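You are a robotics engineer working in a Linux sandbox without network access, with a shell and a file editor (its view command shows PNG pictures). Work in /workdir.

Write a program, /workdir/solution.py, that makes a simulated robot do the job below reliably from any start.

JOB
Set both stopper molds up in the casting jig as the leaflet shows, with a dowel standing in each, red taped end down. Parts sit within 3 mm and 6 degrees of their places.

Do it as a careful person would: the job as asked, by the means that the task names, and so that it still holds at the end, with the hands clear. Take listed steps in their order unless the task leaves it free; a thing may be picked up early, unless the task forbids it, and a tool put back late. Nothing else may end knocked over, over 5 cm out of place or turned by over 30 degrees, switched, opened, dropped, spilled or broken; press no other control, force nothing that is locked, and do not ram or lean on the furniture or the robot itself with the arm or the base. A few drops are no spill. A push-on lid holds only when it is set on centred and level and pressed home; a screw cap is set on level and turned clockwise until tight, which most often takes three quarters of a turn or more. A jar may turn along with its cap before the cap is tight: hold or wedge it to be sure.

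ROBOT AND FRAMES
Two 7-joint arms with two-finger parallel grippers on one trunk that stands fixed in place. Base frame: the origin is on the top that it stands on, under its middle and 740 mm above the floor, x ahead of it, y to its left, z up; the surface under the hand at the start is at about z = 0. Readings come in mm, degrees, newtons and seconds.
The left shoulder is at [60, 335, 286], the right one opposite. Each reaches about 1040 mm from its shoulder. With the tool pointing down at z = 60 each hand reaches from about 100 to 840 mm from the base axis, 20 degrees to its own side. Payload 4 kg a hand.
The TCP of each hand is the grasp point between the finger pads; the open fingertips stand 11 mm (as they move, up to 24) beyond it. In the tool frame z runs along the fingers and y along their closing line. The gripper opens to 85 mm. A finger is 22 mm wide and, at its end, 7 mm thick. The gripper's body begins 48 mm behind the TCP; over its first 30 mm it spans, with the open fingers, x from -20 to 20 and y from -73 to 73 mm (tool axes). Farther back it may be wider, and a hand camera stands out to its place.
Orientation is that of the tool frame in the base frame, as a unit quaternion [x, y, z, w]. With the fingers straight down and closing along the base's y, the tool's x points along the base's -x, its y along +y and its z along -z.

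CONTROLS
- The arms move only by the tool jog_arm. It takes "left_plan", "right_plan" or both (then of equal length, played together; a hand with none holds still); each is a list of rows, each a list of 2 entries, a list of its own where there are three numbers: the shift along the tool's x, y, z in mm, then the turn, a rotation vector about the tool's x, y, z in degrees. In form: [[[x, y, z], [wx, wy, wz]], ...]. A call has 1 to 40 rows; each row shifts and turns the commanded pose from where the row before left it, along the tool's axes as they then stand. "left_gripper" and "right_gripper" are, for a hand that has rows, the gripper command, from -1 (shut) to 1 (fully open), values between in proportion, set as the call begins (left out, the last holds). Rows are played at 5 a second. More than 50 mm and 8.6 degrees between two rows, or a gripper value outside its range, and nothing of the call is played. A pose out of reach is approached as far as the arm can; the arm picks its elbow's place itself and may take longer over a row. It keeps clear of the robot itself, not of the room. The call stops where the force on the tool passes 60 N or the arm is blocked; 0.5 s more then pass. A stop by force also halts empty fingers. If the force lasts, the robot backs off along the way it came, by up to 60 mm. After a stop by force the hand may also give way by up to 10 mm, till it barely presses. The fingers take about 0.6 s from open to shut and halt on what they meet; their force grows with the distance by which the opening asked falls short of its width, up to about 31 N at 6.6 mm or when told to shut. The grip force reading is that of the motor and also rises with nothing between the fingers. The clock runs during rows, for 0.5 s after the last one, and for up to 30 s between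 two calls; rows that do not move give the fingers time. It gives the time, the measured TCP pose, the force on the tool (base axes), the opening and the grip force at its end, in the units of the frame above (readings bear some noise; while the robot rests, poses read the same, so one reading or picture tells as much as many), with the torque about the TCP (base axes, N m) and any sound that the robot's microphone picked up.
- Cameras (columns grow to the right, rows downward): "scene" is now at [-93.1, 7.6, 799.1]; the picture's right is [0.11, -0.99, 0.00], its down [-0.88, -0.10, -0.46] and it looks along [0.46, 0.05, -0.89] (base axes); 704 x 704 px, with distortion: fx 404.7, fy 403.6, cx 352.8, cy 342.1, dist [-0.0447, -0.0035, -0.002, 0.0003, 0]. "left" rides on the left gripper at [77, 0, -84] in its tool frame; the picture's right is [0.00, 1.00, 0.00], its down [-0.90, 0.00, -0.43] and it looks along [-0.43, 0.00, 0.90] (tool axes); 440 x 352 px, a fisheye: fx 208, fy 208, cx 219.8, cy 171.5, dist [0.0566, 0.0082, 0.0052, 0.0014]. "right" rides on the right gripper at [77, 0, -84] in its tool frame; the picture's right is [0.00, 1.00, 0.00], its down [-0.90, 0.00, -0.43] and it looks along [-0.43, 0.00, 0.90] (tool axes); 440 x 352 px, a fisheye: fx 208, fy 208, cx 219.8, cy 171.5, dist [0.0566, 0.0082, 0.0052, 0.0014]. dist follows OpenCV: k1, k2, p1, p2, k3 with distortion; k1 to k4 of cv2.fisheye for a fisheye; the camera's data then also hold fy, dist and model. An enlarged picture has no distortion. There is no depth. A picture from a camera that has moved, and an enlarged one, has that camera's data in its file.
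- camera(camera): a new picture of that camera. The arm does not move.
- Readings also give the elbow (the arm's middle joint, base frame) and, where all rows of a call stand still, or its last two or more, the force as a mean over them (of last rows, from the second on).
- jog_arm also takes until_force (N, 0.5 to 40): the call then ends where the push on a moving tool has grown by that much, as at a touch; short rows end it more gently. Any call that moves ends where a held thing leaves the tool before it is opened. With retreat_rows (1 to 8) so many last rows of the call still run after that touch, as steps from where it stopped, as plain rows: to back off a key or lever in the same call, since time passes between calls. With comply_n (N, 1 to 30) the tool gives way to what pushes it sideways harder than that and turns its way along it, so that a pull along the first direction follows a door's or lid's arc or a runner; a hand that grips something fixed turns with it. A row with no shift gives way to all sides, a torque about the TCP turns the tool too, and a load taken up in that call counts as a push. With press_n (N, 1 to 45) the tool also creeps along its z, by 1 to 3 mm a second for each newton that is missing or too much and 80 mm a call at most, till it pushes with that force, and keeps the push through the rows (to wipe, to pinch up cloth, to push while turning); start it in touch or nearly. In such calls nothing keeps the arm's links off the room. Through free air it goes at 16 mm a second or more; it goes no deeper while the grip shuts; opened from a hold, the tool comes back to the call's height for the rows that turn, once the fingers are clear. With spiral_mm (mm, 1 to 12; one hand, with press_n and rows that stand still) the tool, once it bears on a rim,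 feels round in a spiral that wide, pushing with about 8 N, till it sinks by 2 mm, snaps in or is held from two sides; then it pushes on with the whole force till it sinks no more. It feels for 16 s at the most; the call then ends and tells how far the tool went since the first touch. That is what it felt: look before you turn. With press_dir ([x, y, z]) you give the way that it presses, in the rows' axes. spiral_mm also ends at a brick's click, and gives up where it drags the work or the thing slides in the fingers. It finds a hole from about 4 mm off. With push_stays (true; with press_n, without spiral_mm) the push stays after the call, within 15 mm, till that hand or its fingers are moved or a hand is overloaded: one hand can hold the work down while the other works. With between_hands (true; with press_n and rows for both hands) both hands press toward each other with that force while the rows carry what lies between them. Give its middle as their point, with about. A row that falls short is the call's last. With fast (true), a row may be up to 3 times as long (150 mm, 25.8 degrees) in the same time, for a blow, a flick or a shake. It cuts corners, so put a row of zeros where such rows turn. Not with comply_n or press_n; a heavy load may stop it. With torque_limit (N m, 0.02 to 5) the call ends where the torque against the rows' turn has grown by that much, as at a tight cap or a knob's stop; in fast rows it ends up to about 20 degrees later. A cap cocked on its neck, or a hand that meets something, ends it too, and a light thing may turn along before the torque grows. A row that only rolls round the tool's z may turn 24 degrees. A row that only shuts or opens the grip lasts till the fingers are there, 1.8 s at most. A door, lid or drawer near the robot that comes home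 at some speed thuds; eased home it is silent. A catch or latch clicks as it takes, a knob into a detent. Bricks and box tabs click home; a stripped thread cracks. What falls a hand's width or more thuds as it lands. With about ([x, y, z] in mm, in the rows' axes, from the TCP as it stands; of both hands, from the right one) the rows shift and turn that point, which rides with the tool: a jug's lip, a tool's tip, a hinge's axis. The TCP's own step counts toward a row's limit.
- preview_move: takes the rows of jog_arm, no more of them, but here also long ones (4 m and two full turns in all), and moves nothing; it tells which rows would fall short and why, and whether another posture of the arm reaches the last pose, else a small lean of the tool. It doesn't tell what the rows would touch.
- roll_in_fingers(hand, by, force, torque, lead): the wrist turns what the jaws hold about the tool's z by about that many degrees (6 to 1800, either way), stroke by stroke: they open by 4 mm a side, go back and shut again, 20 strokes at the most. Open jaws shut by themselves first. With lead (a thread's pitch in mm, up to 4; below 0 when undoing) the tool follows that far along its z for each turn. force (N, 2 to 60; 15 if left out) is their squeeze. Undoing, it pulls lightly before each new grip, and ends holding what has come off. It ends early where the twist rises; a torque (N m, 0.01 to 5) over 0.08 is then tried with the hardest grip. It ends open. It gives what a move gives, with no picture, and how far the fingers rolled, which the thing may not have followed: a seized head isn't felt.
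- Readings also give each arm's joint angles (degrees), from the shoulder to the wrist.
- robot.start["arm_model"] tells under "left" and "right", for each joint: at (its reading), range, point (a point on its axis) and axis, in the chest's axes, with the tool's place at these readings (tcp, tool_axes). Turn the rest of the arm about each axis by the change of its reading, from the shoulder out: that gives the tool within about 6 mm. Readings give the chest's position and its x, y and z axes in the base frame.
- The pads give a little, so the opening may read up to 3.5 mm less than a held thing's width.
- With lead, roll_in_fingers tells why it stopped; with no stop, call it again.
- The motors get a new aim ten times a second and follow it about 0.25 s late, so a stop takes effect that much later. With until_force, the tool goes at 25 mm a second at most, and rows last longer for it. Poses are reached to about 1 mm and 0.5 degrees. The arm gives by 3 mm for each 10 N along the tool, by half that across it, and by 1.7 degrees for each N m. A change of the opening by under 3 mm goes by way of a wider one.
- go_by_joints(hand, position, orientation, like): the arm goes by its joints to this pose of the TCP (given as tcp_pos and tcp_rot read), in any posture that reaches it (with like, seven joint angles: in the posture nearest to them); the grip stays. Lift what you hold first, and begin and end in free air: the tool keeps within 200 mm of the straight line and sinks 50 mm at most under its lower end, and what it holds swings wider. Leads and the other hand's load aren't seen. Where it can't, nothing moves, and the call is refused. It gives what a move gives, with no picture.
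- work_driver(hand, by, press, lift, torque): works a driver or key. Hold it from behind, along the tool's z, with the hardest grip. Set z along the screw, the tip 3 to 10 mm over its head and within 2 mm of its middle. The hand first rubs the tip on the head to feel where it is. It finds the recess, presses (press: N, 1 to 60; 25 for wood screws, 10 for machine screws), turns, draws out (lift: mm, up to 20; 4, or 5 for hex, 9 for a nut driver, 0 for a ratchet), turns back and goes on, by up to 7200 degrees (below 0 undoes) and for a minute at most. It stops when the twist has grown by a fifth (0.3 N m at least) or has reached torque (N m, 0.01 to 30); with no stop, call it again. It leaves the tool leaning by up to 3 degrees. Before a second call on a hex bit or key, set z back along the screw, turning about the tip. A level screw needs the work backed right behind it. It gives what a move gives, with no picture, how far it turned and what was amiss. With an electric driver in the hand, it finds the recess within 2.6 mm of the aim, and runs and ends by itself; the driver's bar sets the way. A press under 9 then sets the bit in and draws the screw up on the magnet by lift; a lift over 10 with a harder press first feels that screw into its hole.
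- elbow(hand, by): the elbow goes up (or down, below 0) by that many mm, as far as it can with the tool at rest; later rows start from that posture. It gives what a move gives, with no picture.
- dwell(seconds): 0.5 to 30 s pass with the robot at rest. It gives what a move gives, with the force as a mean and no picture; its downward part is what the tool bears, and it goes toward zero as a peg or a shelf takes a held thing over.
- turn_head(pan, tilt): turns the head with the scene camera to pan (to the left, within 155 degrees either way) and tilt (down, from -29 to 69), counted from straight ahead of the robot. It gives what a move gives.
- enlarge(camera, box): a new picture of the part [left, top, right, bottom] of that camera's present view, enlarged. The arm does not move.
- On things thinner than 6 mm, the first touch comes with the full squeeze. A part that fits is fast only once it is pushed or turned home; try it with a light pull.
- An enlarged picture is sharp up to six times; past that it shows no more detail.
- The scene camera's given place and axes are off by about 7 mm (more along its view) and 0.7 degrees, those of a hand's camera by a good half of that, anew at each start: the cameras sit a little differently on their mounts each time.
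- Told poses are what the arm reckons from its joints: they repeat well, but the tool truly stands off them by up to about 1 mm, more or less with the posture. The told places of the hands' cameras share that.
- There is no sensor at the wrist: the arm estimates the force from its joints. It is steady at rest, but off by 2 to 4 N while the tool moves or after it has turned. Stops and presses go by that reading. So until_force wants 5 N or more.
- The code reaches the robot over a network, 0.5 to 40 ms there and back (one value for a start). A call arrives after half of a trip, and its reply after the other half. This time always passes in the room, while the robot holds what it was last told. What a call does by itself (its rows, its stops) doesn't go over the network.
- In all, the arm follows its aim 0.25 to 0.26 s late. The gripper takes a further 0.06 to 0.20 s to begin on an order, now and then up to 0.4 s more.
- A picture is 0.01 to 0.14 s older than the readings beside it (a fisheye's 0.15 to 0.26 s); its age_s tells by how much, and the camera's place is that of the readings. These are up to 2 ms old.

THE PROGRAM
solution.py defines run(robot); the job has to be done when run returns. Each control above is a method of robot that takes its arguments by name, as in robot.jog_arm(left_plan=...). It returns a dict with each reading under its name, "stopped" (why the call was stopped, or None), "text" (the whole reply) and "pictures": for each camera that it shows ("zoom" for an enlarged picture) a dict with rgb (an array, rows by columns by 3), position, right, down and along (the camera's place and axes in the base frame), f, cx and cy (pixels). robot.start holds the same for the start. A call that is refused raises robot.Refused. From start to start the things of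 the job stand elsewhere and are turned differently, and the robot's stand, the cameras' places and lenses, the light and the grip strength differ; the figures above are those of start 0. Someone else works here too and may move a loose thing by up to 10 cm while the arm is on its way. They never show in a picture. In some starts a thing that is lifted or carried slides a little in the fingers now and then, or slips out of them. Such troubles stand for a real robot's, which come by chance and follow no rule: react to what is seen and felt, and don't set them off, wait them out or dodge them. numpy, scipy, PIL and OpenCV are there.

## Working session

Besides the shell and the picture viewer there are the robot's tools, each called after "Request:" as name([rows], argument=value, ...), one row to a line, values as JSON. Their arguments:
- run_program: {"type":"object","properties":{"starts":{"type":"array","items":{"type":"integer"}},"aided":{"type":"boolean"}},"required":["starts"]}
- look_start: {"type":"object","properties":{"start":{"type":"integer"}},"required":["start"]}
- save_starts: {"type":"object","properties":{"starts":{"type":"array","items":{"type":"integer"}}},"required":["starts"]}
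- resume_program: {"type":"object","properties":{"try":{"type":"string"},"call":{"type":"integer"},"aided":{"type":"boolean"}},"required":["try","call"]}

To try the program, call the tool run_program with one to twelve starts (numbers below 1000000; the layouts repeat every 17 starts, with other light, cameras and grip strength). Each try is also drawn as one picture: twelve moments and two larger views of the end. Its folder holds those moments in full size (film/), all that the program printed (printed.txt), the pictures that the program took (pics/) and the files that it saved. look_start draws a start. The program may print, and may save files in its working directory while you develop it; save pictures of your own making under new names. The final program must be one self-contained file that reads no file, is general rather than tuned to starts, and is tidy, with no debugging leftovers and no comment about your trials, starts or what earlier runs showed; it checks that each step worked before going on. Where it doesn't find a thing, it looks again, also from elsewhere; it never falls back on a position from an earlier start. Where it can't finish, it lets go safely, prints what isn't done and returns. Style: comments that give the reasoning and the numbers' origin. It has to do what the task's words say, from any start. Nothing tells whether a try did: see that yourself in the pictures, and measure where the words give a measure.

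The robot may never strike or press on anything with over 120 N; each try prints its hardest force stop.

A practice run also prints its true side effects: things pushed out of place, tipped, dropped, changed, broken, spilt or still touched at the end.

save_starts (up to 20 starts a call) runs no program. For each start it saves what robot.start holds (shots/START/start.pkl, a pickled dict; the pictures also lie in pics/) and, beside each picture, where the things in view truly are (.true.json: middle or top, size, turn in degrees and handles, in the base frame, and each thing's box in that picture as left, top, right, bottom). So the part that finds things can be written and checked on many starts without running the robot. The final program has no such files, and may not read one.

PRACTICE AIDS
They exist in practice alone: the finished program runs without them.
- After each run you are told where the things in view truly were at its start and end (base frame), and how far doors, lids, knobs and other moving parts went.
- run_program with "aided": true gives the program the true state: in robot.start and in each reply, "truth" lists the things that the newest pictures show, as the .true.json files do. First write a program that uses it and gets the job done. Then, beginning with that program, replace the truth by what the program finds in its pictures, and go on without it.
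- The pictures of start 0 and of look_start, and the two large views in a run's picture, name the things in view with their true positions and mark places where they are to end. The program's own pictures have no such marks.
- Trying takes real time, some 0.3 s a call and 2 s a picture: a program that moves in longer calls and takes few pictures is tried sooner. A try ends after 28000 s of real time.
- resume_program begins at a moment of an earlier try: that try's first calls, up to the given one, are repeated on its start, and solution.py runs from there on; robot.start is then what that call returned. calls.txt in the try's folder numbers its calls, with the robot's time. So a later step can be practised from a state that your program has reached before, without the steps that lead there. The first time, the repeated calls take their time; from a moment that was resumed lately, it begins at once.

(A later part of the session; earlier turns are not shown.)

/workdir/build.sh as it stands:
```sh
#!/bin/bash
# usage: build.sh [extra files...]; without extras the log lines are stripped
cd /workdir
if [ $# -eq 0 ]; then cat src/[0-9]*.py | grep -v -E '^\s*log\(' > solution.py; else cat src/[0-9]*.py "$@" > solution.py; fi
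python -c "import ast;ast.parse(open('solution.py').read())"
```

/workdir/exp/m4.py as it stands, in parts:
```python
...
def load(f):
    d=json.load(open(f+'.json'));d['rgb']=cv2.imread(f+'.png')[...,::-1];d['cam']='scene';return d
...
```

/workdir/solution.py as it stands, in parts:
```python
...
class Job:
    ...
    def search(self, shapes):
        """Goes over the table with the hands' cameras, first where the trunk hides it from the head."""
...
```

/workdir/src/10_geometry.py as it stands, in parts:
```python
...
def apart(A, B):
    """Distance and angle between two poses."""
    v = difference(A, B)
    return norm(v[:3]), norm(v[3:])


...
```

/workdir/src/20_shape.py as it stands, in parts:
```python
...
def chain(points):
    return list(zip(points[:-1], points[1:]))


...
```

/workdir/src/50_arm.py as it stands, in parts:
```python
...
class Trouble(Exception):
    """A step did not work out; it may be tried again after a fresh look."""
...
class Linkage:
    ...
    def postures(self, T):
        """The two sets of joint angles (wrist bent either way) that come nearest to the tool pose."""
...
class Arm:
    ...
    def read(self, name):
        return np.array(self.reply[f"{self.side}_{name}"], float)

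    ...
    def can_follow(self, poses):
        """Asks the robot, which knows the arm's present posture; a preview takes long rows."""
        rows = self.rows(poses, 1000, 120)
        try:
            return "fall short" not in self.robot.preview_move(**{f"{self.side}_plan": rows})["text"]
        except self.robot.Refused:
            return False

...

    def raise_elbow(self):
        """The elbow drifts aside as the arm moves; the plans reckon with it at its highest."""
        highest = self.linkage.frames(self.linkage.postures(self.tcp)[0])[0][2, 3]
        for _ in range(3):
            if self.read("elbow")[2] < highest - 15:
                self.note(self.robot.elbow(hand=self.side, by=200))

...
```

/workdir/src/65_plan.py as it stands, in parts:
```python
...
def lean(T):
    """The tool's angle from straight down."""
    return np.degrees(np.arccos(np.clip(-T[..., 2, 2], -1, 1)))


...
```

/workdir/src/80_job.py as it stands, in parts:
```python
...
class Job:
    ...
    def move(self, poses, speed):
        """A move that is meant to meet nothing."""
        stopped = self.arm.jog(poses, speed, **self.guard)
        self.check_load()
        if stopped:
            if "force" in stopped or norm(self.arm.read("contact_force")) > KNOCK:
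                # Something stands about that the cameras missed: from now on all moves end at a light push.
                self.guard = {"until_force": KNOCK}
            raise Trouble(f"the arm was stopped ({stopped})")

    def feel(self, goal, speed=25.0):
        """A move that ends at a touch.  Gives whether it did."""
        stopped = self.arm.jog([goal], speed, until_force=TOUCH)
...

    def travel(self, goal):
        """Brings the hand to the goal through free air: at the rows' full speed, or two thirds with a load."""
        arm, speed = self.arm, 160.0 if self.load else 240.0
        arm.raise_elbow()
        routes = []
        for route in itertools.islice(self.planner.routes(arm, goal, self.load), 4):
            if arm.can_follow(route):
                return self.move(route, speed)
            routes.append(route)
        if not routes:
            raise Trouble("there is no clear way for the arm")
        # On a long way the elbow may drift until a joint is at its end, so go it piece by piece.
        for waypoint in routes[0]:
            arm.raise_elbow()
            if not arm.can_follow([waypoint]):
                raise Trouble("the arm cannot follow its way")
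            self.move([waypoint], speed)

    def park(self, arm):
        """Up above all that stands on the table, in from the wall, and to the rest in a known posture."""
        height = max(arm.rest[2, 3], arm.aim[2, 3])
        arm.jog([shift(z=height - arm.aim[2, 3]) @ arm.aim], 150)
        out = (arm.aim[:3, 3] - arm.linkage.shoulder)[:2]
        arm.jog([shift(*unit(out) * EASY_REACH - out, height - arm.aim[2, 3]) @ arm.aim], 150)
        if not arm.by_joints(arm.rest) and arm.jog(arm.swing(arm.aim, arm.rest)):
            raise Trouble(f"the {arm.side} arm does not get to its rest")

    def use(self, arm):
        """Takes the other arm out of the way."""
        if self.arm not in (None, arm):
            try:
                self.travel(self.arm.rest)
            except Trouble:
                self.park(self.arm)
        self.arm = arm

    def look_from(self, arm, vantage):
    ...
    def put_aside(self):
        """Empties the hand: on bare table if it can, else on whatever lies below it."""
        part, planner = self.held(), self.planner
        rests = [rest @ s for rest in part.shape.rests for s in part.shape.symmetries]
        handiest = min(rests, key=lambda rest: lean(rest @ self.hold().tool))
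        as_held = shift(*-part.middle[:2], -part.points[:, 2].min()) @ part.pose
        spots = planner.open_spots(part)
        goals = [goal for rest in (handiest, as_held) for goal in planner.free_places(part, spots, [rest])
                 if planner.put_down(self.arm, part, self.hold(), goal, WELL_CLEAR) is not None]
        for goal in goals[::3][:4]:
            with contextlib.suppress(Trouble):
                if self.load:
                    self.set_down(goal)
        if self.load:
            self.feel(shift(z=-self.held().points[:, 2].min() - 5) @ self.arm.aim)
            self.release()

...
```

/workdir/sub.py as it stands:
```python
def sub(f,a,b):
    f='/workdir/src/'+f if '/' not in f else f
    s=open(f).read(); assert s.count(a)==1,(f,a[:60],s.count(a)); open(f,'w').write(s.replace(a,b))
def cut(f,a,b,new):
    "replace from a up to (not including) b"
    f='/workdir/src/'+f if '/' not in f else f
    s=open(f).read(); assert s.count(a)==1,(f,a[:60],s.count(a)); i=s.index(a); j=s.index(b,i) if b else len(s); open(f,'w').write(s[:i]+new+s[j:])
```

```bash
cd /workdir && python - <<'E'
import pickle,collections
R=pickle.load(open('/tmp/elb.pkl','rb'))
for r in R:
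    if r[6][5]<-8 or r[5][5]<-8: print(r[10][5:-10],r[11],r[9],r[0],'lean %.0f'%r[1],r[5].round(),r[6].round())
E
grep -h "out of reach" runs/035*/calls.log | awk '{print $2,$3,$4,$7,$8}' | sort | uniq -c | sort -rn | head -8
```

```text
029_start56 475 right 40 lean 60 [ -2.  44.   2.  98. -24.  63. -26.] [ 26.  74. -58.  94. -18. -17.  80.]
029_start56 479 right 7 lean 60 [ 26.  74. -58.  94. -18. -17.  80.] [ 26.  78. -58.  93. -15. -18.  80.]
029_start56 480 right 12 lean 60 [ 26.  78. -58.  93. -15. -18.  80.] [ 26.  79. -58.  92. -14. -19.  80.]
029_start56 481 right 1 lean 60 [ 26.  79. -58.  92. -14. -19.  80.] [ 26.  79. -58.  92. -14. -19.  80.]
029_start56 482 right 8 lean 60 [ 26.  79. -58.  92. -14. -19.  80.] [ 18.  73. -60. 104. -12. -21.  78.]
029_start56 485 right 39 lean 59 [ 46.  54. -12. 105.  47. -37. -11.] [-48.  27.  54.  67. 158. -96. -53.]
029_start61 216 left 15 lean 30 [  85.   36.   43.  128.   80.   -7. -118.] [  86.   54.   53.  125.   63.  -23. -108.]
029_start61 219 left 1 lean 30 [  86.   54.   53.  125.   63.  -23. -108.] [  86.   54.   53.  125.   63.  -23. -108.]
029_start61 220 left 1 lean 30 [  86.   54.   53.  125.   63.  -23. -108.] [  86.   54.   53.  125.   63.  -23. -108.]
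029_start61 221 left 6 lean 30 [  86.   54.   53.  125.   63.  -23. -108.] [  83.   43.   47.  124.   76.  -13. -115.]
029_start61 225 left 10 lean 30 [ 57.  36.   9. 123. -73. -12.  41.] [  48.   37.    7.  119. -129.  -34.   47.]
029_start61 229 left 7 lean 30 [  48.   37.    7.  119. -129.  -34.   47.] [  49.   41.    9.  120. -125.  -29.   42.]
029_start61 230 left 13 lean 30 [  49.   41.    9.  120. -125.  -29.   42.] [  51.   43.   11.  120. -125.  -28.   41.]
029_start61 231 left 1 lean 30 [  51.   43.   11.  120. -125.  -28.   41.] [  51.   43.   11.  120. -125.  -28.   41.]
029_start61 232 left 7 lean 30 [  51.   43.   11.  120. -125.  -28.   41.] [  51.   34.    4.  118. -133.  -39.   48.]
029_start61 238 left 6 lean 30 [  51.   34.    4.  118. -133.  -39.   48.] [  45.   11.   -4.   94. -149.  -79.   79.]
029_start61 240 left 2 lean 30 [  45.   11.   -4.   94. -149.  -79.   79.] [  35.   12.   -1.   92. -152.  -80.   98.]
029_start61 242 left 2 lean 27 [  35.   12.   -1.   92. -152.  -80.   98.] [  29.   11.    4.   91. -156.  -80.  118.]
029_start61 244 left 2 lean 24 [  29.   11.    4.   91. -156.  -80.  118.] [  19.   11.    7.   90. -160.  -81.  138.]
029_start61 246 left 2 lean 22 [  19.   11.    7.   90. -160.  -81.  138.] [   9.   13.    9.   87. -163.  -82.  157.]
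029_start61 248 left 2 lean 19 [   9.   13.    9.   87. -163.  -82.  157.] [  -9.   16.    1.   81. -164.  -85.  176.]
029_start61 250 left 2 lean 17 [  -9.   16.    1.   81. -164.  -85.  176.] [ -57.   26.  -58.   77. -145.  -95.  175.]
029_start61 255 left 2 lean 14 [ -57.   26.  -58.   77. -145.  -95.  175.] [ -74.   45.  -94.   75. -125. -111.  175.]
029_start61 260 left 1 lean 11 [ -74.   45.  -94.   75. -125. -111.  175.] [ -72.   46.  -97.   71. -123. -116.  175.]
029_start61 261 left 2 lean 11 [ -72.   46.  -97.   71. -123. -116.  175.] [ -78.   43. -101.   79. -128. -114.  171.]
029_start61 817 left 15 lean 30 [ 68.  35. -13. 119. -19.  -3.  32.] [ 70.  46. -13. 114. -18.  -8.  32.]
029_start61 820 left 1 lean 30 [ 70.  46. -13. 114. -18.  -8.  32.] [ 71.  45. -12. 114. -19.  -9.  32.]
029_start61 821 left 1 lean 30 [ 71.  45. -12. 114. -19.  -9.  32.] [ 71.  45. -12. 114. -19.  -9.  32.]
029_start61 822 left 6 lean 30 [ 71.  45. -12. 114. -19.  -9.  32.] [ 70.  39. -12. 117. -19.  -6.  32.]
029_start61 823 left 8 lean 30 [ 70.  39. -12. 117. -19.  -6.  32.] [ 68.  45. -15. 118. -22. -12.  36.]
029_start61 824 left 1 lean 30 [ 68.  45. -15. 118. -22. -12.  36.] [ 68.  45. -15. 118. -22. -12.  36.]
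029_start61 825 left 8 lean 30 [ 68.  45. -15. 118. -22. -12.  36.] [ 67.  33. -15. 123. -22.  -5.  35.]
029_start61 848 left 15 lean 30 [ 69.  33. -11. 123.   6.  -5.   7.] [ 73.  44.  -8. 118.   5. -11.   8.]
029_start61 851 left 1 lean 30 [ 73.  44.  -8. 118.   5. -11.   8.] [ 73.  44.  -8. 118.   5. -11.   8.]
029_start61 852 left 6 lean 30 [ 73.  44.  -8. 118.   5. -11.   8.] [ 72.  38.  -9. 117.   5.  -5.   7.]
029_start63 305 right 26 lean 45 [ 50.  58. -21.  81. -59.   8. -88.] [ 43.  51. -26. 104.  31. -12.   5.]
029_start63 309 right 7 lean 45 [ 43.  51. -26. 104.  31. -12.   5.] [ 45.  54. -23. 104.  30. -16.   6.]
029_start63 310 right 13 lean 45 [ 45.  54. -23. 104.  30. -16.   6.] [ 45.  55. -22. 104.  30. -17.   7.]
029_start63 311 right 1 lean 45 [ 45.  55. -22. 104.  30. -17.   7.] [ 45.  55. -22. 104.  30. -17.   7.]
029_start63 312 right 7 lean 45 [ 45.  55. -22. 104.  30. -17.   7.] [ 38.  47. -26. 113.  32. -16.   6.]
029_start63 315 right 39 lean 45 [ 50.  44.  -9. 113.  52. -24. -20.] [-114.   41.  -84.   64.   43.  106.   76.]
029_start66 342 right 7 lean 60 [ -6.  71. -64. 112. -10.  -7.  85.] [ -6.  75. -63. 111.  -7.  -9.  86.]
029_start66 343 right 13 lean 61 [ -6.  75. -63. 111.  -7.  -9.  86.] [ -6.  77. -63. 111.  -6. -10.  86.]
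029_start66 344 right 1 lean 61 [ -6.  77. -63. 111.  -6. -10.  86.] [ -6.  76. -63. 111.  -6. -10.  86.]
029_start66 345 right 8 lean 60 [ -6.  76. -63. 111.  -6. -10.  86.] [-15.  72. -65. 117.  -5.  -6.  85.]
029_start66 348 right 31 lean 60 [ 13.  48. -16. 118.  76. -44. -13.] [-55.  23.  40.  67. 165. -94. -58.]
029_start66 428 right 14 lean 0 [-55.  23.  40.  67. 165. -94. -58.] [ 64.  20. 105. 110. 160. -77. -43.]
029_start66 432 right 4 lean 0 [ 64.  20. 105. 110. 160. -77. -43.] [ 54.  23.  93. 119. 154. -65. -39.]
029_start66 435 right 14 lean 0 [ 54.  23.  93. 119. 154. -65. -39.] [ 42.  28.  80. 127. 145. -54. -31.]
029_start66 438 right 1 lean 0 [ 42.  28.  80. 127. 145. -54. -31.] [ 42.  28.  80. 127. 145. -54. -31.]
029_start66 439 right 6 lean 0 [ 42.  28.  80. 127. 145. -54. -31.] [ 49.  24.  88. 123. 151. -60. -36.]
029_start66 442 right 33 lean 0 [ 41.  14.  69. 123. 164. -54. -53.] [ 80.  27. 102. 104. 154. -83. -62.]
029_start66 443 right 1 lean 0 [ 80.  27. 102. 104. 154. -83. -62.] [ 77.  27. 100. 103. 153. -83. -62.]
029_start66 444 right 2 lean 0 [ 77.  27. 100. 103. 153. -83. -62.] [ 79.  25. 104.  93. 156. -93. -65.]
029_start66 445 right 1 lean 0 [ 79.  25. 104.  93. 156. -93. -65.] [ 79.  25. 104.  93. 156. -93. -65.]
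029_start66 446 right 1 lean 0 [ 79.  25. 104.  93. 156. -93. -65.] [ 79.  25. 104.  93. 156. -93. -65.]
029_start66 449 right 16 lean 0 [ 79.   8.  82.  93. 172. -86. -87.] [ -41.   32.   73.   68.  148. -100.  -44.]
029_start66 463 right 19 lean 0 [-61.  22.  30.  67. 169. -93. -62.] [  15.   20.   18.   97.  174.  -65. -130.]
029_start66 467 right 16 lean 0 [  15.   20.   18.   97.  174.  -64. -130.] [ 10.  18.  11.  99. 176. -63. -43.]
029_start66 471 right 20 lean 0 [ 10.  18.  11.  99. 176. -63. -43.] [-48.  27.  55.  67. 158. -96. -52.]
029_start66 482 right 15 lean 0 [-65.  22.  22.  67. 172. -93. -64.] [ 85.  18. 109. 111. 162. -76. -61.]
029_start66 485 right 4 lean 0 [ 85.  18. 109. 111. 162. -76. -61.] [ 73.  19.  94. 121. 158. -63. -58.]
029_start66 488 right 14 lean 0 [ 73.  19.  94. 121. 158. -63. -58.] [ 58.  25.  79. 128. 148. -51. -49.]
029_start66 491 right 1 lean 0 [ 58.  25.  79. 128. 148. -51. -49.] [ 58.  25.  79. 128. 148. -51. -49.]
029_start66 492 right 6 lean 0 [ 58.  25.  79. 128. 148. -51. -49.] [ 67.  20.  88. 124. 155. -57. -56.]
029_start66 495 right 15 lean 0 [ 37.   7.  42. 124. 174. -51. -81.] [101.  36.  98.  96. 144. -90. -91.]
029_start66 499 right 5 lean 0 [101.  36.  98.  96. 144. -90. -91.] [101.  37.  98. 100. 143. -87. -90.]
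029_start66 503 right 1 lean 0 [101.  37.  98. 100. 143. -87. -90.] [102.  37.  98. 100. 143. -87. -90.]
029_start66 504 right 30 lean 0 [102.  37.  98. 100. 143. -87. -90.] [ 96.  44.  87. 112. 133. -72. -82.]
029_start66 505 right 1 lean 0 [ 96.  44.  87. 112. 133. -72. -82.] [ 96.  44.  87. 112. 133. -72. -82.]
029_start66 506 right 8 lean 0 [ 96.  44.  87. 112. 133. -72. -82.] [100.  39.  94. 105. 140. -81. -88.]
029_start66 512 right 25 lean 0 [  73.   15.   37.  104.  170.  -64. -122.] [-44.  29.  64.  68. 154. -98. -49.]
035_start10 131 left 23 lean 75 [ 22.  28.  15. 127. -17.  26.   5.] [ 89. 103.  73. 141.  37. -18. -59.]
035_start10 135 left 23 lean 75 [ 49.  66.  15. 140. -75. -66.  59.] [ -21.   39.  -37.  115. -142.  -38.  139.]
035_start10 139 left 6 lean 1 [ -21.   39.  -37.  115. -142.  -38.  139.] [ -19.   42.  -33.  117. -138.  -33.  136.]
035_start10 140 left 13 lean 0 [ -19.   42.  -33.  117. -138.  -33.  136.] [ -18.   43.  -32.  117. -136.  -32.  134.]
035_start10 141 left 1 lean 1 [ -18.   43.  -32.  117. -136.  -32.  134.] [ -18.   43.  -32.  117. -136.  -32.  134.]
035_start10 142 left 8 lean 1 [ -18.   43.  -32.  117. -136.  -32.  134.] [ -25.   36.  -42.  114. -145.  -44.  142.]
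035_start10 149 left 6 lean 0 [  -0.   29.   -6.  114. -175.  -37.  171.] [ -39.   19.  -60.   85. -163.  -85.  158.]
035_start10 151 left 3 lean 0 [ -39.   19.  -60.   85. -163.  -85.  158.] [ -57.   31.  -80.   81. -150.  -92.  165.]
035_start10 156 left 3 lean 0 [ -52.   22.  -62.   81. -160.  -88.  175.] [ -68.   39.  -91.   78. -140. -100.  175.]
035_start10 161 left 1 lean 0 [ -68.   39.  -91.   78. -140. -100.  175.] [ -67.   39.  -92.   75. -140. -103.  175.]
035_start10 162 left 1 lean 0 [ -67.   39.  -92.   75. -140. -103.  175.] [ -71.   38.  -94.   78. -141. -102.  175.]
035_start10 226 left 31 lean 80 [  1.  42.  11.  94. -10.  44.  58.] [ 90. 103.  73. 141.  31. -13. -53.]
035_start10 230 left 30 lean 80 [ 49.  66.  13. 140. -79. -70.  62.] [ 10.  32.   8. 116.  -8.  31. 139.]
035_start10 256 left 33 lean 80 [  9.  33.   7. 116.  -7.  32. 138.] [ 89. 101.  66. 140.  -0. -10. -26.]
035_start10 260 left 31 lean 80 [ 46.  69.   9. 138. -79. -74.  60.] [ 13.  33.  11. 116. -10.  32. 140.]
      1 elbow {'hand': 'right', time_s: 837.9
      1 elbow {'hand': 'right', time_s: 65.9
      1 elbow {'hand': 'right', time_s: 642.1
      1 elbow {'hand': 'right', time_s: 64.2
      1 elbow {'hand': 'right', time_s: 62.8
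      1 elbow {'hand': 'right', time_s: 611.2
      1 elbow {'hand': 'right', time_s: 61.8
      1 elbow {'hand': 'right', time_s: 57.5
```

```bash
cd /workdir && cp -r src /tmp/src_036 && python - <<'E'
from sub import *
cut('80_job.py' if False else 'src/80_job.py', "    def travel(self, goal):", "    def park(self, arm):", '''    def travel(self, goal):
        """Brings the hand to the goal through free air: at the rows' full speed, or two thirds with a load."""
        arm, speed = self.arm, 160.0 if self.load else 240.0
        arm.raise_elbow()
        routes = self.planner.routes(arm, goal, self.load)
        best = next(routes, None)
        if not best:
            raise Trouble("there is no clear way for the arm")
        route = next(filter(arm.can_follow, itertools.chain([best], itertools.islice(routes, 3))), None)
        # With the hand nearly upright, the wrist's own joints do the turning and the elbow stays high.
        if route and lean(np.array([arm.aim] + route)).max() < 20:
            return self.move(route, speed)
        # Otherwise the arm spares its wrist and swings its elbow: down to the table, or until a joint
        # is at its end.  So it goes piece by piece, and the elbow is brought back up after each.
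        for waypoint in route or best:
            if not arm.can_follow([waypoint]):
                raise Trouble("the arm cannot follow its way")
            self.move([waypoint], speed)
            arm.raise_elbow()

''')
sub('src/80_job.py', '''            try:
                self.travel(self.arm.rest)
            except Trouble:
                self.park(self.arm)
''', '''            with contextlib.suppress(Trouble):
                self.travel(self.arm.rest)
            if not self.arm.at_rest():
                self.park(self.arm)
''')
sub('src/80_job.py', '''            raise Trouble(f"the arm was stopped ({stopped})")
''', '''            raise Trouble(f"the arm was stopped ({stopped})")
        if "leant on" in self.arm.reply["text"]:
            raise Trouble("a link of the arm has touched something")
''')
sub('src/50_arm.py', '''    def raise_elbow(self):''', '''    def at_rest(self):
        """Whether it is out at its side, with the wrist bent the way that the plans reckon with."""
        planned = self.linkage.postures(self.rest)[0]
        return apart(self.tcp, self.rest)[0] < 20 and planned[5] * self.read("joint angles")[5] > 0

    def raise_elbow(self):''')
E
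cat sub.py; diff -r /tmp/src_036 src; cat exp/stage.py; cat exp/sab.py
```

```text
def sub(f,a,b):
    f='/workdir/src/'+f if '/' not in f else f
    s=open(f).read(); assert s.count(a)==1,(f,a[:60],s.count(a)); open(f,'w').write(s.replace(a,b))
def cut(f,a,b,new):
    "replace from a up to (not including) b"
    f='/workdir/src/'+f if '/' not in f else f
    s=open(f).read(); assert s.count(a)==1,(f,a[:60],s.count(a)); i=s.index(a); j=s.index(b,i) if b else len(s); open(f,'w').write(s[:i]+new+s[j:])
diff -r /tmp/src_036/50_arm.py src/50_arm.py
253a254,258
>     def at_rest(self):
>         """Whether it is out at its side, with the wrist bent the way that the plans reckon with."""
>         planned = self.linkage.postures(self.rest)[0]
>         return apart(self.tcp, self.rest)[0] < 20 and planned[5] * self.read("joint angles")[5] > 0
> 
diff -r /tmp/src_036/80_job.py src/80_job.py
55a56,57
>         if "leant on" in self.arm.reply["text"]:
>             raise Trouble("a link of the arm has touched something")
67,72c69,71
<         routes = []
<         for route in itertools.islice(self.planner.routes(arm, goal, self.load), 4):
<             if arm.can_follow(route):
<                 return self.move(route, speed)
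<             routes.append(route)
<         if not routes:
---
>         routes = self.planner.routes(arm, goal, self.load)
>         best = next(routes, None)
>         if not best:
74,76c73,79
<         # On a long way the elbow may drift until a joint is at its end, so go it piece by piece.
<         for waypoint in routes[0]:
<             arm.raise_elbow()
---
>         route = next(filter(arm.can_follow, itertools.chain([best], itertools.islice(routes, 3))), None)
>         # With the hand nearly upright, the wrist's own joints do the turning and the elbow stays high.
>         if route and lean(np.array([arm.aim] + route)).max() < 20:
>             return self.move(route, speed)
>         # Otherwise the arm spares its wrist and swings its elbow: down to the table, or until a joint
>         # is at its end.  So it goes piece by piece, and the elbow is brought back up after each.
>         for waypoint in route or best:
79a83
>             arm.raise_elbow()
93c97
<             try:
---
>             with contextlib.suppress(Trouble):
95c99
<             except Trouble:
---
>             if not self.arm.at_rest():


# ---- development only: lays parts in awkward attitudes before the work begins ----
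_work = Job.work
def _work2(self):
    P, t = self.planner, self.table
    rng = np.random.default_rng(int(abs(self.robot.start['pictures']['scene']['f']) * 1000))
    def put(shape, R, up, which=None):
        for _ in range(3):
            try:
                if self.load: self.put_aside()
                if t.lost: self.survey()
                parts = sorted([x for x in t.loose if x.shape is shape], key=lambda x: x.pose[2, 2])
                for part in parts[:1] if which else parts:
                    rest = R @ shape.rests[0]; rest = shift(z=up - carry(rest, shape.points)[:, 2].min()) @ rest
                    plan = P.plan(part, P.free_places(part, list(corners((200,300,400,480),(-300,-150,150,300,400),[0])), [rest @ s for s in shape.symmetries[:2]]), 0, self.arm)
                    if plan: break
                else: log('STAGE no plan', shape); return
                log('STAGE', plan); self.pick(plan)
                if up:
                    place = Thing(shape, plan.goal); self.travel(self.tool_for(place, 30)); self.feel(self.tool_for(place, 0)); self.release()
                else: self.set_down(plan.goal)
                self.survey(); return
            except Trouble as e: log('STAGE trouble', repr(e))
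    put(BAR, turn(x=66), 10); put(BAR, turn(x=-66), 10) if max(abs(x.pose[2, 2]) for x in t.loose if x.shape is BAR) > .5 else 0
    put(COLLAR, turn(x=76), 23); put(COLLAR, turn(x=-80), 28) if max(abs(x.pose[2, 2]) for x in t.loose if x.shape is COLLAR) > .5 else 0
    log('STAGED', t.loose); P.failures.clear()
    k = 1
    if k < 0.3: self.guard = {"until_force": KNOCK}; log('STAGE guard')
    elif k < 0.6:
        log('STAGE piecewise'); _cf = Arm.can_follow
        Arm.can_follow = lambda s, poses: len(poses) == 1 and _cf(s, poses)
    _work(self)
Job.work = _work2


# ---- development only: lets parts fall on purpose, to practise the recovery ----
_jog = Arm.jog; _SAB = {}
def _jog2(self, poses, speed=240.0, **options):
    job = _JOB[0]
    if 'rng' not in _SAB: _SAB['rng'] = np.random.default_rng(int(abs(self.robot.start['pictures']['scene']['f']) * 1000)); _SAB['left'] = dict(SABOTAGE)
    rng = _SAB['rng']
    if job.load and job.arm is self and not options:
        if _SAB.get('load') is not job.load:
            _SAB['load'] = job.load; name = job.load.shape.name; _SAB['at'] = None
            if rng.random() < _SAB['left'].get(name, 0): _SAB['at'] = 1
            _SAB['left'][name] = _SAB['left'].get(name, 0) - (1 if _SAB['at'] is not None else 0)
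        if _SAB['at'] is not None:
            _SAB['at'] -= 1
            if _SAB['at'] < 0:
                _SAB['at'] = None
                way = between([self.aim] + poses, 8, 4); k = int(rng.integers(len(way) // 2 if len(way) < 8 else 1, len(way)))
                _jog(self, way[:k], speed); self.opening = job.width + 14
                d = unit(np.r_[rng.normal(size=2), 0])
                _jog(self, [shift(*d * 8) @ self.aim], 240); _jog(self, [shift(z=25) @ self.aim @ shift(z=-35)], 150); self.opening = 0; _jog(self, [self.aim], 100)
                log('SABOTAGE', job.load.shape, self.tcp, self.gap)
                return 'the held thing left the tool'
    return _jog(self, poses, speed, **options)
Arm.jog = _jog2
```

```bash
cd /workdir && ./build.sh exp/log.py exp/stage.py && python -c "
import ast;ast.parse(open('solution.py').read())" && python - <<'E'
import re,glob,ast,numpy as np
D=[]
for f in sorted(glob.glob('runs/03*/calls.log')):
    prev={}
    for line in open(f):
        m=re.match(r'(\d+) (\w+) (\{.*?\}) ',line)
        for s in ('left','right'):
            p=re.search(s+r'_tcp_pos: (\[.*?\])',line)
            if not p: continue
            p=np.array(ast.literal_eval(p.group(1)))
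            if m.group(2)=='elbow' and s in m.group(3): D.append(np.linalg.norm(p-prev[s]))
            prev[s]=p
print(len(D),np.percentile(D,[50,90,99,100]))
E
```

```text
126 [0.37416574 0.82381666 1.08050728 1.14455231]
```

Request:
run_program(starts=[10,14], aided=true)

```text
start 10: the program ran to its end; ended at 834 s after 670 calls; force stops 0; side effects: none; picture: runs/039_start10/film.png
truly, at the start (base frame, mm): mold half middle [212.0, 358.0, 23.0], turned 47.0 degrees; mold half middle [251.0, 269.0, 23.0], turned -120.0 degrees; mold half middle [399.0, 117.0, 23.0], turned 85.0 degrees; mold half middle [75.0, 82.0, 23.0], turned 3.0 degrees; mold collar middle [391.0, 267.0, 10.0], turned -178.0 degrees; upright middle [440.0, -64.0, 62.0], turned 159.0 degrees; taped dowel middle [350.0, -235.0, 89.0], turned -90.0 degrees; upright middle [147.0, 4.0, 62.0], turned 70.0 degrees; taped dowel middle [350.0, -315.0, 89.0], turned -90.0 degrees; bridge bar middle [238.0, -51.0, 10.0], turned -91.0 degrees; leaflet middle [608.0, 12.0, 133.0], turned -90.0 degrees; brass post middle [392.0, -440.0, 93.0], turned -90.0 degrees; long stem middle [392.0, -480.0, 55.0], turned -90.0 degrees; short stem middle [348.0, -460.0, 35.0], turned -90.0 degrees; short stem middle [348.0, -500.0, 35.0], turned -90.0 degrees; long stem middle [392.0, -520.0, 55.0], turned -90.0 degrees
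truly, at the end (base frame, mm): mold half middle [346.0, -68.0, 33.0], turned 90.0 degrees; mold half middle [324.0, 28.0, 33.0], turned -90.0 degrees; mold half middle [346.0, 28.0, 33.0], turned 90.0 degrees; mold half middle [324.0, -68.0, 33.0], turned -90.0 degrees; mold collar middle [335.0, -20.0, 34.0], turned -90.0 degrees; upright middle [335.0, -138.0, 72.0], turned -90.0 degrees; taped dowel middle [335.0, 27.0, 107.0], turned -90.0 degrees; upright middle [335.0, 98.0, 72.0], turned -90.0 degrees; taped dowel middle [334.0, -68.0, 107.0], turned -91.0 degrees; bridge bar middle [335.0, -20.0, 120.0], turned -90.0 degrees; raindrop middle [243.0, -674.0, 18.0], turned -90.0 degrees; lantern roof middle [415.0, 980.0, 138.0], turned -90.0 degrees; walnut base middle [335.0, -760.0, 13.0], turned -90.0 degrees; red scrap tray middle [330.0, 730.0, 13.0], turned -90.0 degrees; raindrop middle [243.0, -618.0, 18.0], turned -90.0 degrees; thumb nut middle [467.0, 928.0, 131.0], turned -90.0 degrees
All ten parts are seen at their places.

start 14: the program ran to its end; ended at 271 s after 130 calls; force stops 0; side effects: none; picture: runs/039_start14/film.png
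truly, at the start (base frame, mm): mold half middle [339.0, 297.0, 23.0], turned 60.0 degrees; mold half middle [427.0, 28.0, 23.0], turned -157.0 degrees; mold half middle [429.0, 287.0, 23.0], turned -87.0 degrees; mold half middle [161.0, 248.0, 23.0], turned -171.0 degrees; mold collar middle [233.0, 456.0, 10.0], turned -150.0 degrees; upright middle [236.0, -297.0, 62.0], turned 10.0 degrees; taped dowel middle [300.0, -135.0, 89.0], turned -90.0 degrees; upright middle [439.0, -53.0, 62.0], turned -110.0 degrees; taped dowel middle [300.0, -215.0, 89.0], turned -90.0 degrees; bridge bar middle [188.0, -31.0, 10.0], turned 101.0 degrees; leaflet middle [575.0, 71.0, 133.0], turned -89.0 degrees; brass post middle [342.0, -340.0, 93.0], turned -90.0 degrees; short stem middle [298.0, -360.0, 35.0], turned -90.0 degrees; long stem middle [342.0, -380.0, 55.0], turned -90.0 degrees
truly, at the end (base frame, mm): mold half middle [339.0, 297.0, 23.0], turned 60.0 degrees; mold half middle [427.0, 28.0, 23.0], turned -157.0 degrees; mold half middle [429.0, 287.0, 23.0], turned -87.0 degrees; mold half middle [161.0, 248.0, 23.0], turned -171.0 degrees; mold collar middle [233.0, 456.0, 10.0], turned -150.0 degrees; upright middle [236.0, -297.0, 62.0], turned 10.0 degrees; taped dowel middle [300.0, -135.0, 89.0], turned -90.0 degrees; upright middle [439.0, -53.0, 62.0], turned -110.0 degrees; taped dowel middle [300.0, -215.0, 89.0], turned -90.0 degrees; bridge bar middle [171.0, 20.0, 10.0], turned 101.0 degrees; red scrap tray middle [280.0, 830.0, 13.0], turned -90.0 degrees; walnut base middle [285.0, -660.0, 13.0], turned -90.0 degrees; raindrop middle [193.0, -574.0, 18.0], turned -90.0 degrees; amber pane middle [420.0, 845.0, 52.0], turned -90.0 degrees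; thumb nut middle [417.0, 1028.0, 131.0], turned -90.0 degrees; lantern roof middle [365.0, 1080.0, 138.0], turned -90.0 degrees
Stopping: max() iterable argument is empty.
Not done: left rear mold half, right rear mold half, left front mold half, right front mold half, collar, left upright, right upright, bridge bar, left dowel, right dowel.
```

```bash
cd /workdir && tail -45 runs/039_start14/log.txt | cut -c1-230; python exp/elb2.py 39; grep -c "leant" runs/039*/calls.log; grep "STAGE\|choose\|REFUSED\|! " runs/039_start10/log.txt | cut -c1-220
```

```text
179s #93 ! travel Trouble('there is no clear way for the arm')
179s #93 STAGE trouble Trouble('there is no clear way for the arm')
179s #93 > put_aside
179s #93 > set_down T([170.0 19.99 0.09] cam 101 lean 180)
179s #93 > travel T([156.5 92.1 77.0] cam -79 lean 15)
191s #98 in_hand -> <bridge bar [170.0 21.1 50.6] yaw 100.5 up [0.01 0 1]> q0.96 f1.00 e278 (3.2)
191s #98 hold changed [0.15 0.28 -1.32 -0.18 -0.41 -0.05]
198s #100 lowered -15 True [0.24 -0.37 -1.37 0.03 -0.3 0.02]
201s #102 > survey
201s #102 > travel T([150.0 -790.0 380.0] cam 30 lean 0)
209s #106   confirm <dowel [300.0 -134.7 88.7] yaw -90.0 up [0 -0 1]> <dowel [299.3 -133.8 88.5] yaw -90.0 up [-0 -0.01 1]> q1.00 f0.97 e16
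209s #106   confirm <dowel [299.9 -214.9 88.6] yaw -89.9 up [0 -0.01 1]> <dowel [299.8 -214.2 88.5] yaw -89.9 up [0 -0.01 1]> q0.96 f0.97 e17
209s #106   confirm <collar [234.0 457.4 9.34] yaw 30.3 up [-0 0 1]> <collar [233.8 457.5 9.97] yaw 30.2 up [-0 -0 1]> q0.91 f1.00 e42
209s #106   confirm <mold half [428.1 286.7 23.5] yaw -87.3 up [-0 -0 1]> <mold half [429.1 287.6 23.0] yaw -87.5 up [0 0 1]> q1.00 f1.00 e25
209s #106   confirm <mold half [160.9 249.0 23.6] yaw -171.7 up [0 0 1]> <mold half [161.8 250.5 23.0] yaw -172.5 up [0 0 1]> q1.00 f1.00 e31
209s #106   confirm <mold half [338.9 296.9 23.3] yaw 60.4 up [-0 0 1]> <mold half [339.7 297.5 23.0] yaw 61.6 up [0 0 1]> q1.00 f1.00 e26
209s #106   confirm <mold half [426.1 27.9 23.3] yaw -157.3 up [0 -0 1]> <mold half [426.9 28.3 23.0] yaw -157.4 up [-0 -0 1]> q0.96 f1.00 e23
209s #106   confirm <upright [235.5 -297.2 62.5] yaw 9.7 up [-0 -0 1]> <upright [236.3 -297.1 62.0] yaw 9.5 up [-0 -0 1]> q0.96 f1.00 e31
209s #106   confirm <upright [437.7 -53.0 62.4] yaw 70.0 up [-0 0.01 1]> <upright [438.5 -52.6 62.0] yaw 70.6 up [-0 -0 1]> q0.93 f1.00 e26
209s #107   confirm <bridge bar [169.8 20.4 11.45] yaw 100.5 up [-0 0.01 1]> <bridge bar [169.9 20.7 10.96] yaw 100.5 up [-0 0 1]> q1.00 f1.00 e312
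209s #107 STAGE Plan(right <bridge bar [169.9 20.7 10.96] yaw 100.5 up [-0 0 1]> tcp [156.7 92.3 37.0] lean 15/67 cam -80/-14 w 32 gc 10.1 open 52 cost 25.5)
209s #107 > travel T([150.3 128.1 172.2] cam -80 lean 15)
230s #111   confirm <bridge bar [169.9 20.7 10.96] yaw 100.5 up [-0 0 1]> <bridge bar [170.5 20.3 10.5] yaw 100.3 up [0 0 1]> q0.95 f1.00 e110
233s #114 look_at -> <bridge bar [170.4 20.3 10.78] yaw 100.4 up [0 -0 1]> q1.00 f1.00 e153 (0.1)
237s #117 look_at -> <bridge bar [170.2 20.4 10.41] yaw 100.4 up [-0 -0 1]> q1.00 f1.00 e141 (0.1)
241s #119 > travel T([406.6 375.9 69.0] cam -13 lean 67)
241s #119 ! travel Trouble('there is no clear way for the arm')
241s #119 STAGE trouble Trouble('there is no clear way for the arm')
241s #119 Traceback (most recent call last):
  File "solution.py", line 2497, in run
    job.work()
    ~~~~~~~~^^
  File "solution.py", line 2605, in _work2
    put(BAR, turn(x=66), 10); put(BAR, turn(x=-66), 10) if max(abs(x.pose[2, 2]) for x in t.loose if x.shape is BAR) > .5 else 0
                                                           ~~~^^^^^^^^^^^^^^^^^^^^^^^^^^^^^^^^^^^^^^^^^^^^^^^^^^^^^^
ValueError: max() iterable argument is empty

241s #119 > put_aside
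241s #119 > set_down T([170.1 19.97 0.66] cam 100 lean 180)
241s #119 > travel T([156.2 92.2 76.6] cam -79 lean 15)
252s #124 in_hand -> <bridge bar [169.0 20.1 50.4] yaw 100.4 up [-0 -0 1]> q0.95 f1.00 e210 (3.1)
252s #124 hold changed [0.19 0.46 -0.98 -0.15 -0.17 -0.03]
259s #126 lowered -15 True [0.51 -0.38 -0.81 -0.06 -0.08 0.07]
262s #128 > travel T([150.0 -790.0 380.0] cam 30 lean 0)
271s #130 end 89.8
0 0 8 46 sink [ 5. 18. 41. 54.] z [445. 491. 636. 669.] top [451. 649.]
0 8 20 8 sink [ 4. 10. 11. 12.] z [605. 605. 605. 653.] top [614. 614.]
1 0 8 34 sink [ 3. 13. 22. 23.] z [418. 444. 597. 636.] top [429. 598.]
1 8 20 11 sink [ 8. 11. 14. 14.] z [562. 562. 565. 568.] top [575. 575.]
1 65 100 4 sink [3. 5. 5. 5.] z [380. 381. 386. 435.] top [385. 391.]
[[-175. -126. -175.    2. -175. -117. -175.]
 [ 175.  126.  175.  145.  175.  117.  175.]] [  0.           0.         309.50030912]
runs/039_start10/calls.log:0
runs/039_start14/calls.log:0
109s #69 STAGE Plan(left <bridge bar [237.4 -50.8 10.71] yaw 89.4 up [-0 -0 1]> tcp [237.2 -61.4 34.7] lean 15/67 cam 89/-31 w 32 gc 3.1 open 42 cost 16.5)
173s #132 STAGE Plan(left <bridge bar [184.6 -165.5 10.17] yaw 133.7 up [0 0.01 1]> tcp [177.5 -157.8 34.2] lean 15/67 cam -46/-31 w 32 gc 3.1 open 52 cost 15.0)
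226s #185 STAGE Plan(left <collar [389.5 268.1 9.52] yaw 1.8 up [0 0 1]> tcp [389.5 268.1 22.5] lean 0/76 cam 2/-45 w 54 gc 0.0 open 74 cost 12.1)
278s #247 STAGE Plan(left <collar [498.0 420.6 9.34] yaw 135.9 up [-0 -0 1]> tcp [498.0 420.6 22.4] lean 0/80 cam -44/-45 w 54 gc 0.0 open 74 cost 13.2)
330s #314 STAGED [<dowel [351.5 -235.4 87.9] yaw -89.8 up [-0 -0 1]> <dowel [351.7 -315.5 88.1] yaw -89.8 up [-0 -0 1]> <mold half [210.2 357.6 23.2] yaw 47.6 up [0 0 1]> <mold half [249.2 269.4 23.2] yaw -119.7 up [-0 -
330s #314 choose -> Plan(left <mold half [398.2 117.6 23.2] yaw 85.2 up [0 0 1]> tcp [405.2 117.0 41.9] lean 0/0 cam -5/0 w 50 gc 0.7 open 70 cost 4.4) (0.8)
374s #348 choose -> Plan(right <mold half [210.2 357.6 23.2] yaw 47.6 up [0 0 1]> tcp [212.4 355.5 46.0] lean 0/0 cam -42/0 w 50 gc 1.0 open 70 cost 4.3) (0.3)
429s #382 choose -> Plan(right <mold half [249.2 269.4 23.2] yaw -119.7 up [-0 -0 1]> tcp [246.6 270.9 42.0] lean 0/0 cam -30/0 w 50 gc 0.0 open 70 cost 2.3) (0.2)
479s #421 choose -> Plan(right <mold half [74.6 81.7 23.5] yaw 2.9 up [-0 -0 1]> tcp [74.8 78.7 42.2] lean 0/0 cam 93/0 w 50 gc 0.0 open 70 cost 2.5) (0.1)
524s #455 choose -> Plan(left <collar [501.2 423.9 9.46] yaw 132.6 up [-0 -0 1]> tcp [501.2 423.9 22.5] lean 0/0 cam -47/90 w 54 gc 0.0 open 74 cost 1.6) (0.1)
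581s #490 choose -> Plan(left <upright [146.4 3.08 62.2] yaw 70.0 up [-0 0 1]> tcp [146.4 3.08 89.1] lean 0/0 cam -110/90 w 20 gc 0.0 open 40 cost 0.1) (0.2)
629s #524 choose -> Plan(right <upright [440.2 -63.4 62.3] yaw 159.4 up [0 -0 1]> tcp [440.2 -63.4 89.2] lean 0/0 cam -21/90 w 20 gc 0.0 open 40 cost 0.7) (0.0)
681s #560 choose -> Plan(left <bridge bar [194.1 -157.0 10.48] yaw 135.7 up [0 0.01 1]> tcp [194.2 -156.9 26.6] lean 1/0 cam -44/90 w 32 gc 0.0 open 52 cost 0.9) (0.1)
737s #595 choose -> Plan(right <dowel [351.5 -235.4 87.9] yaw -89.8 up [-0 -0 1]> tcp [351.7 -235.5 153.9] lean 0/0 cam 90/90 w 8 gc 0.0 open 28 cost 0.8) (0.5)
785s #626 choose -> Plan(right <dowel [351.7 -315.5 88.1] yaw -89.8 up [-0 -0 1]> tcp [351.9 -315.6 154.1] lean 0/0 cam 90/90 w 8 gc 0.0 open 28 cost 0.3) (0.2)
```

```bash
cd /workdir
cat /tmp/cfg.py; grep -h "^SABOTAGE" runs/029_start61/solution.py; echo "SABOTAGE={'mold half':2,'upright':1,'dowel':1}" > /tmp/cfg.py; ./build.sh exp/log.py exp/sab.py /tmp/cfg.py
```

```text
SABOTAGE={'dowel':.6,'collar':.7,'bridge bar':.7,'upright':.6,'mold half':.5}
SABOTAGE={'dowel':.6,'collar':.7,'bridge bar':.7,'upright':.6,'mold half':.5}
```

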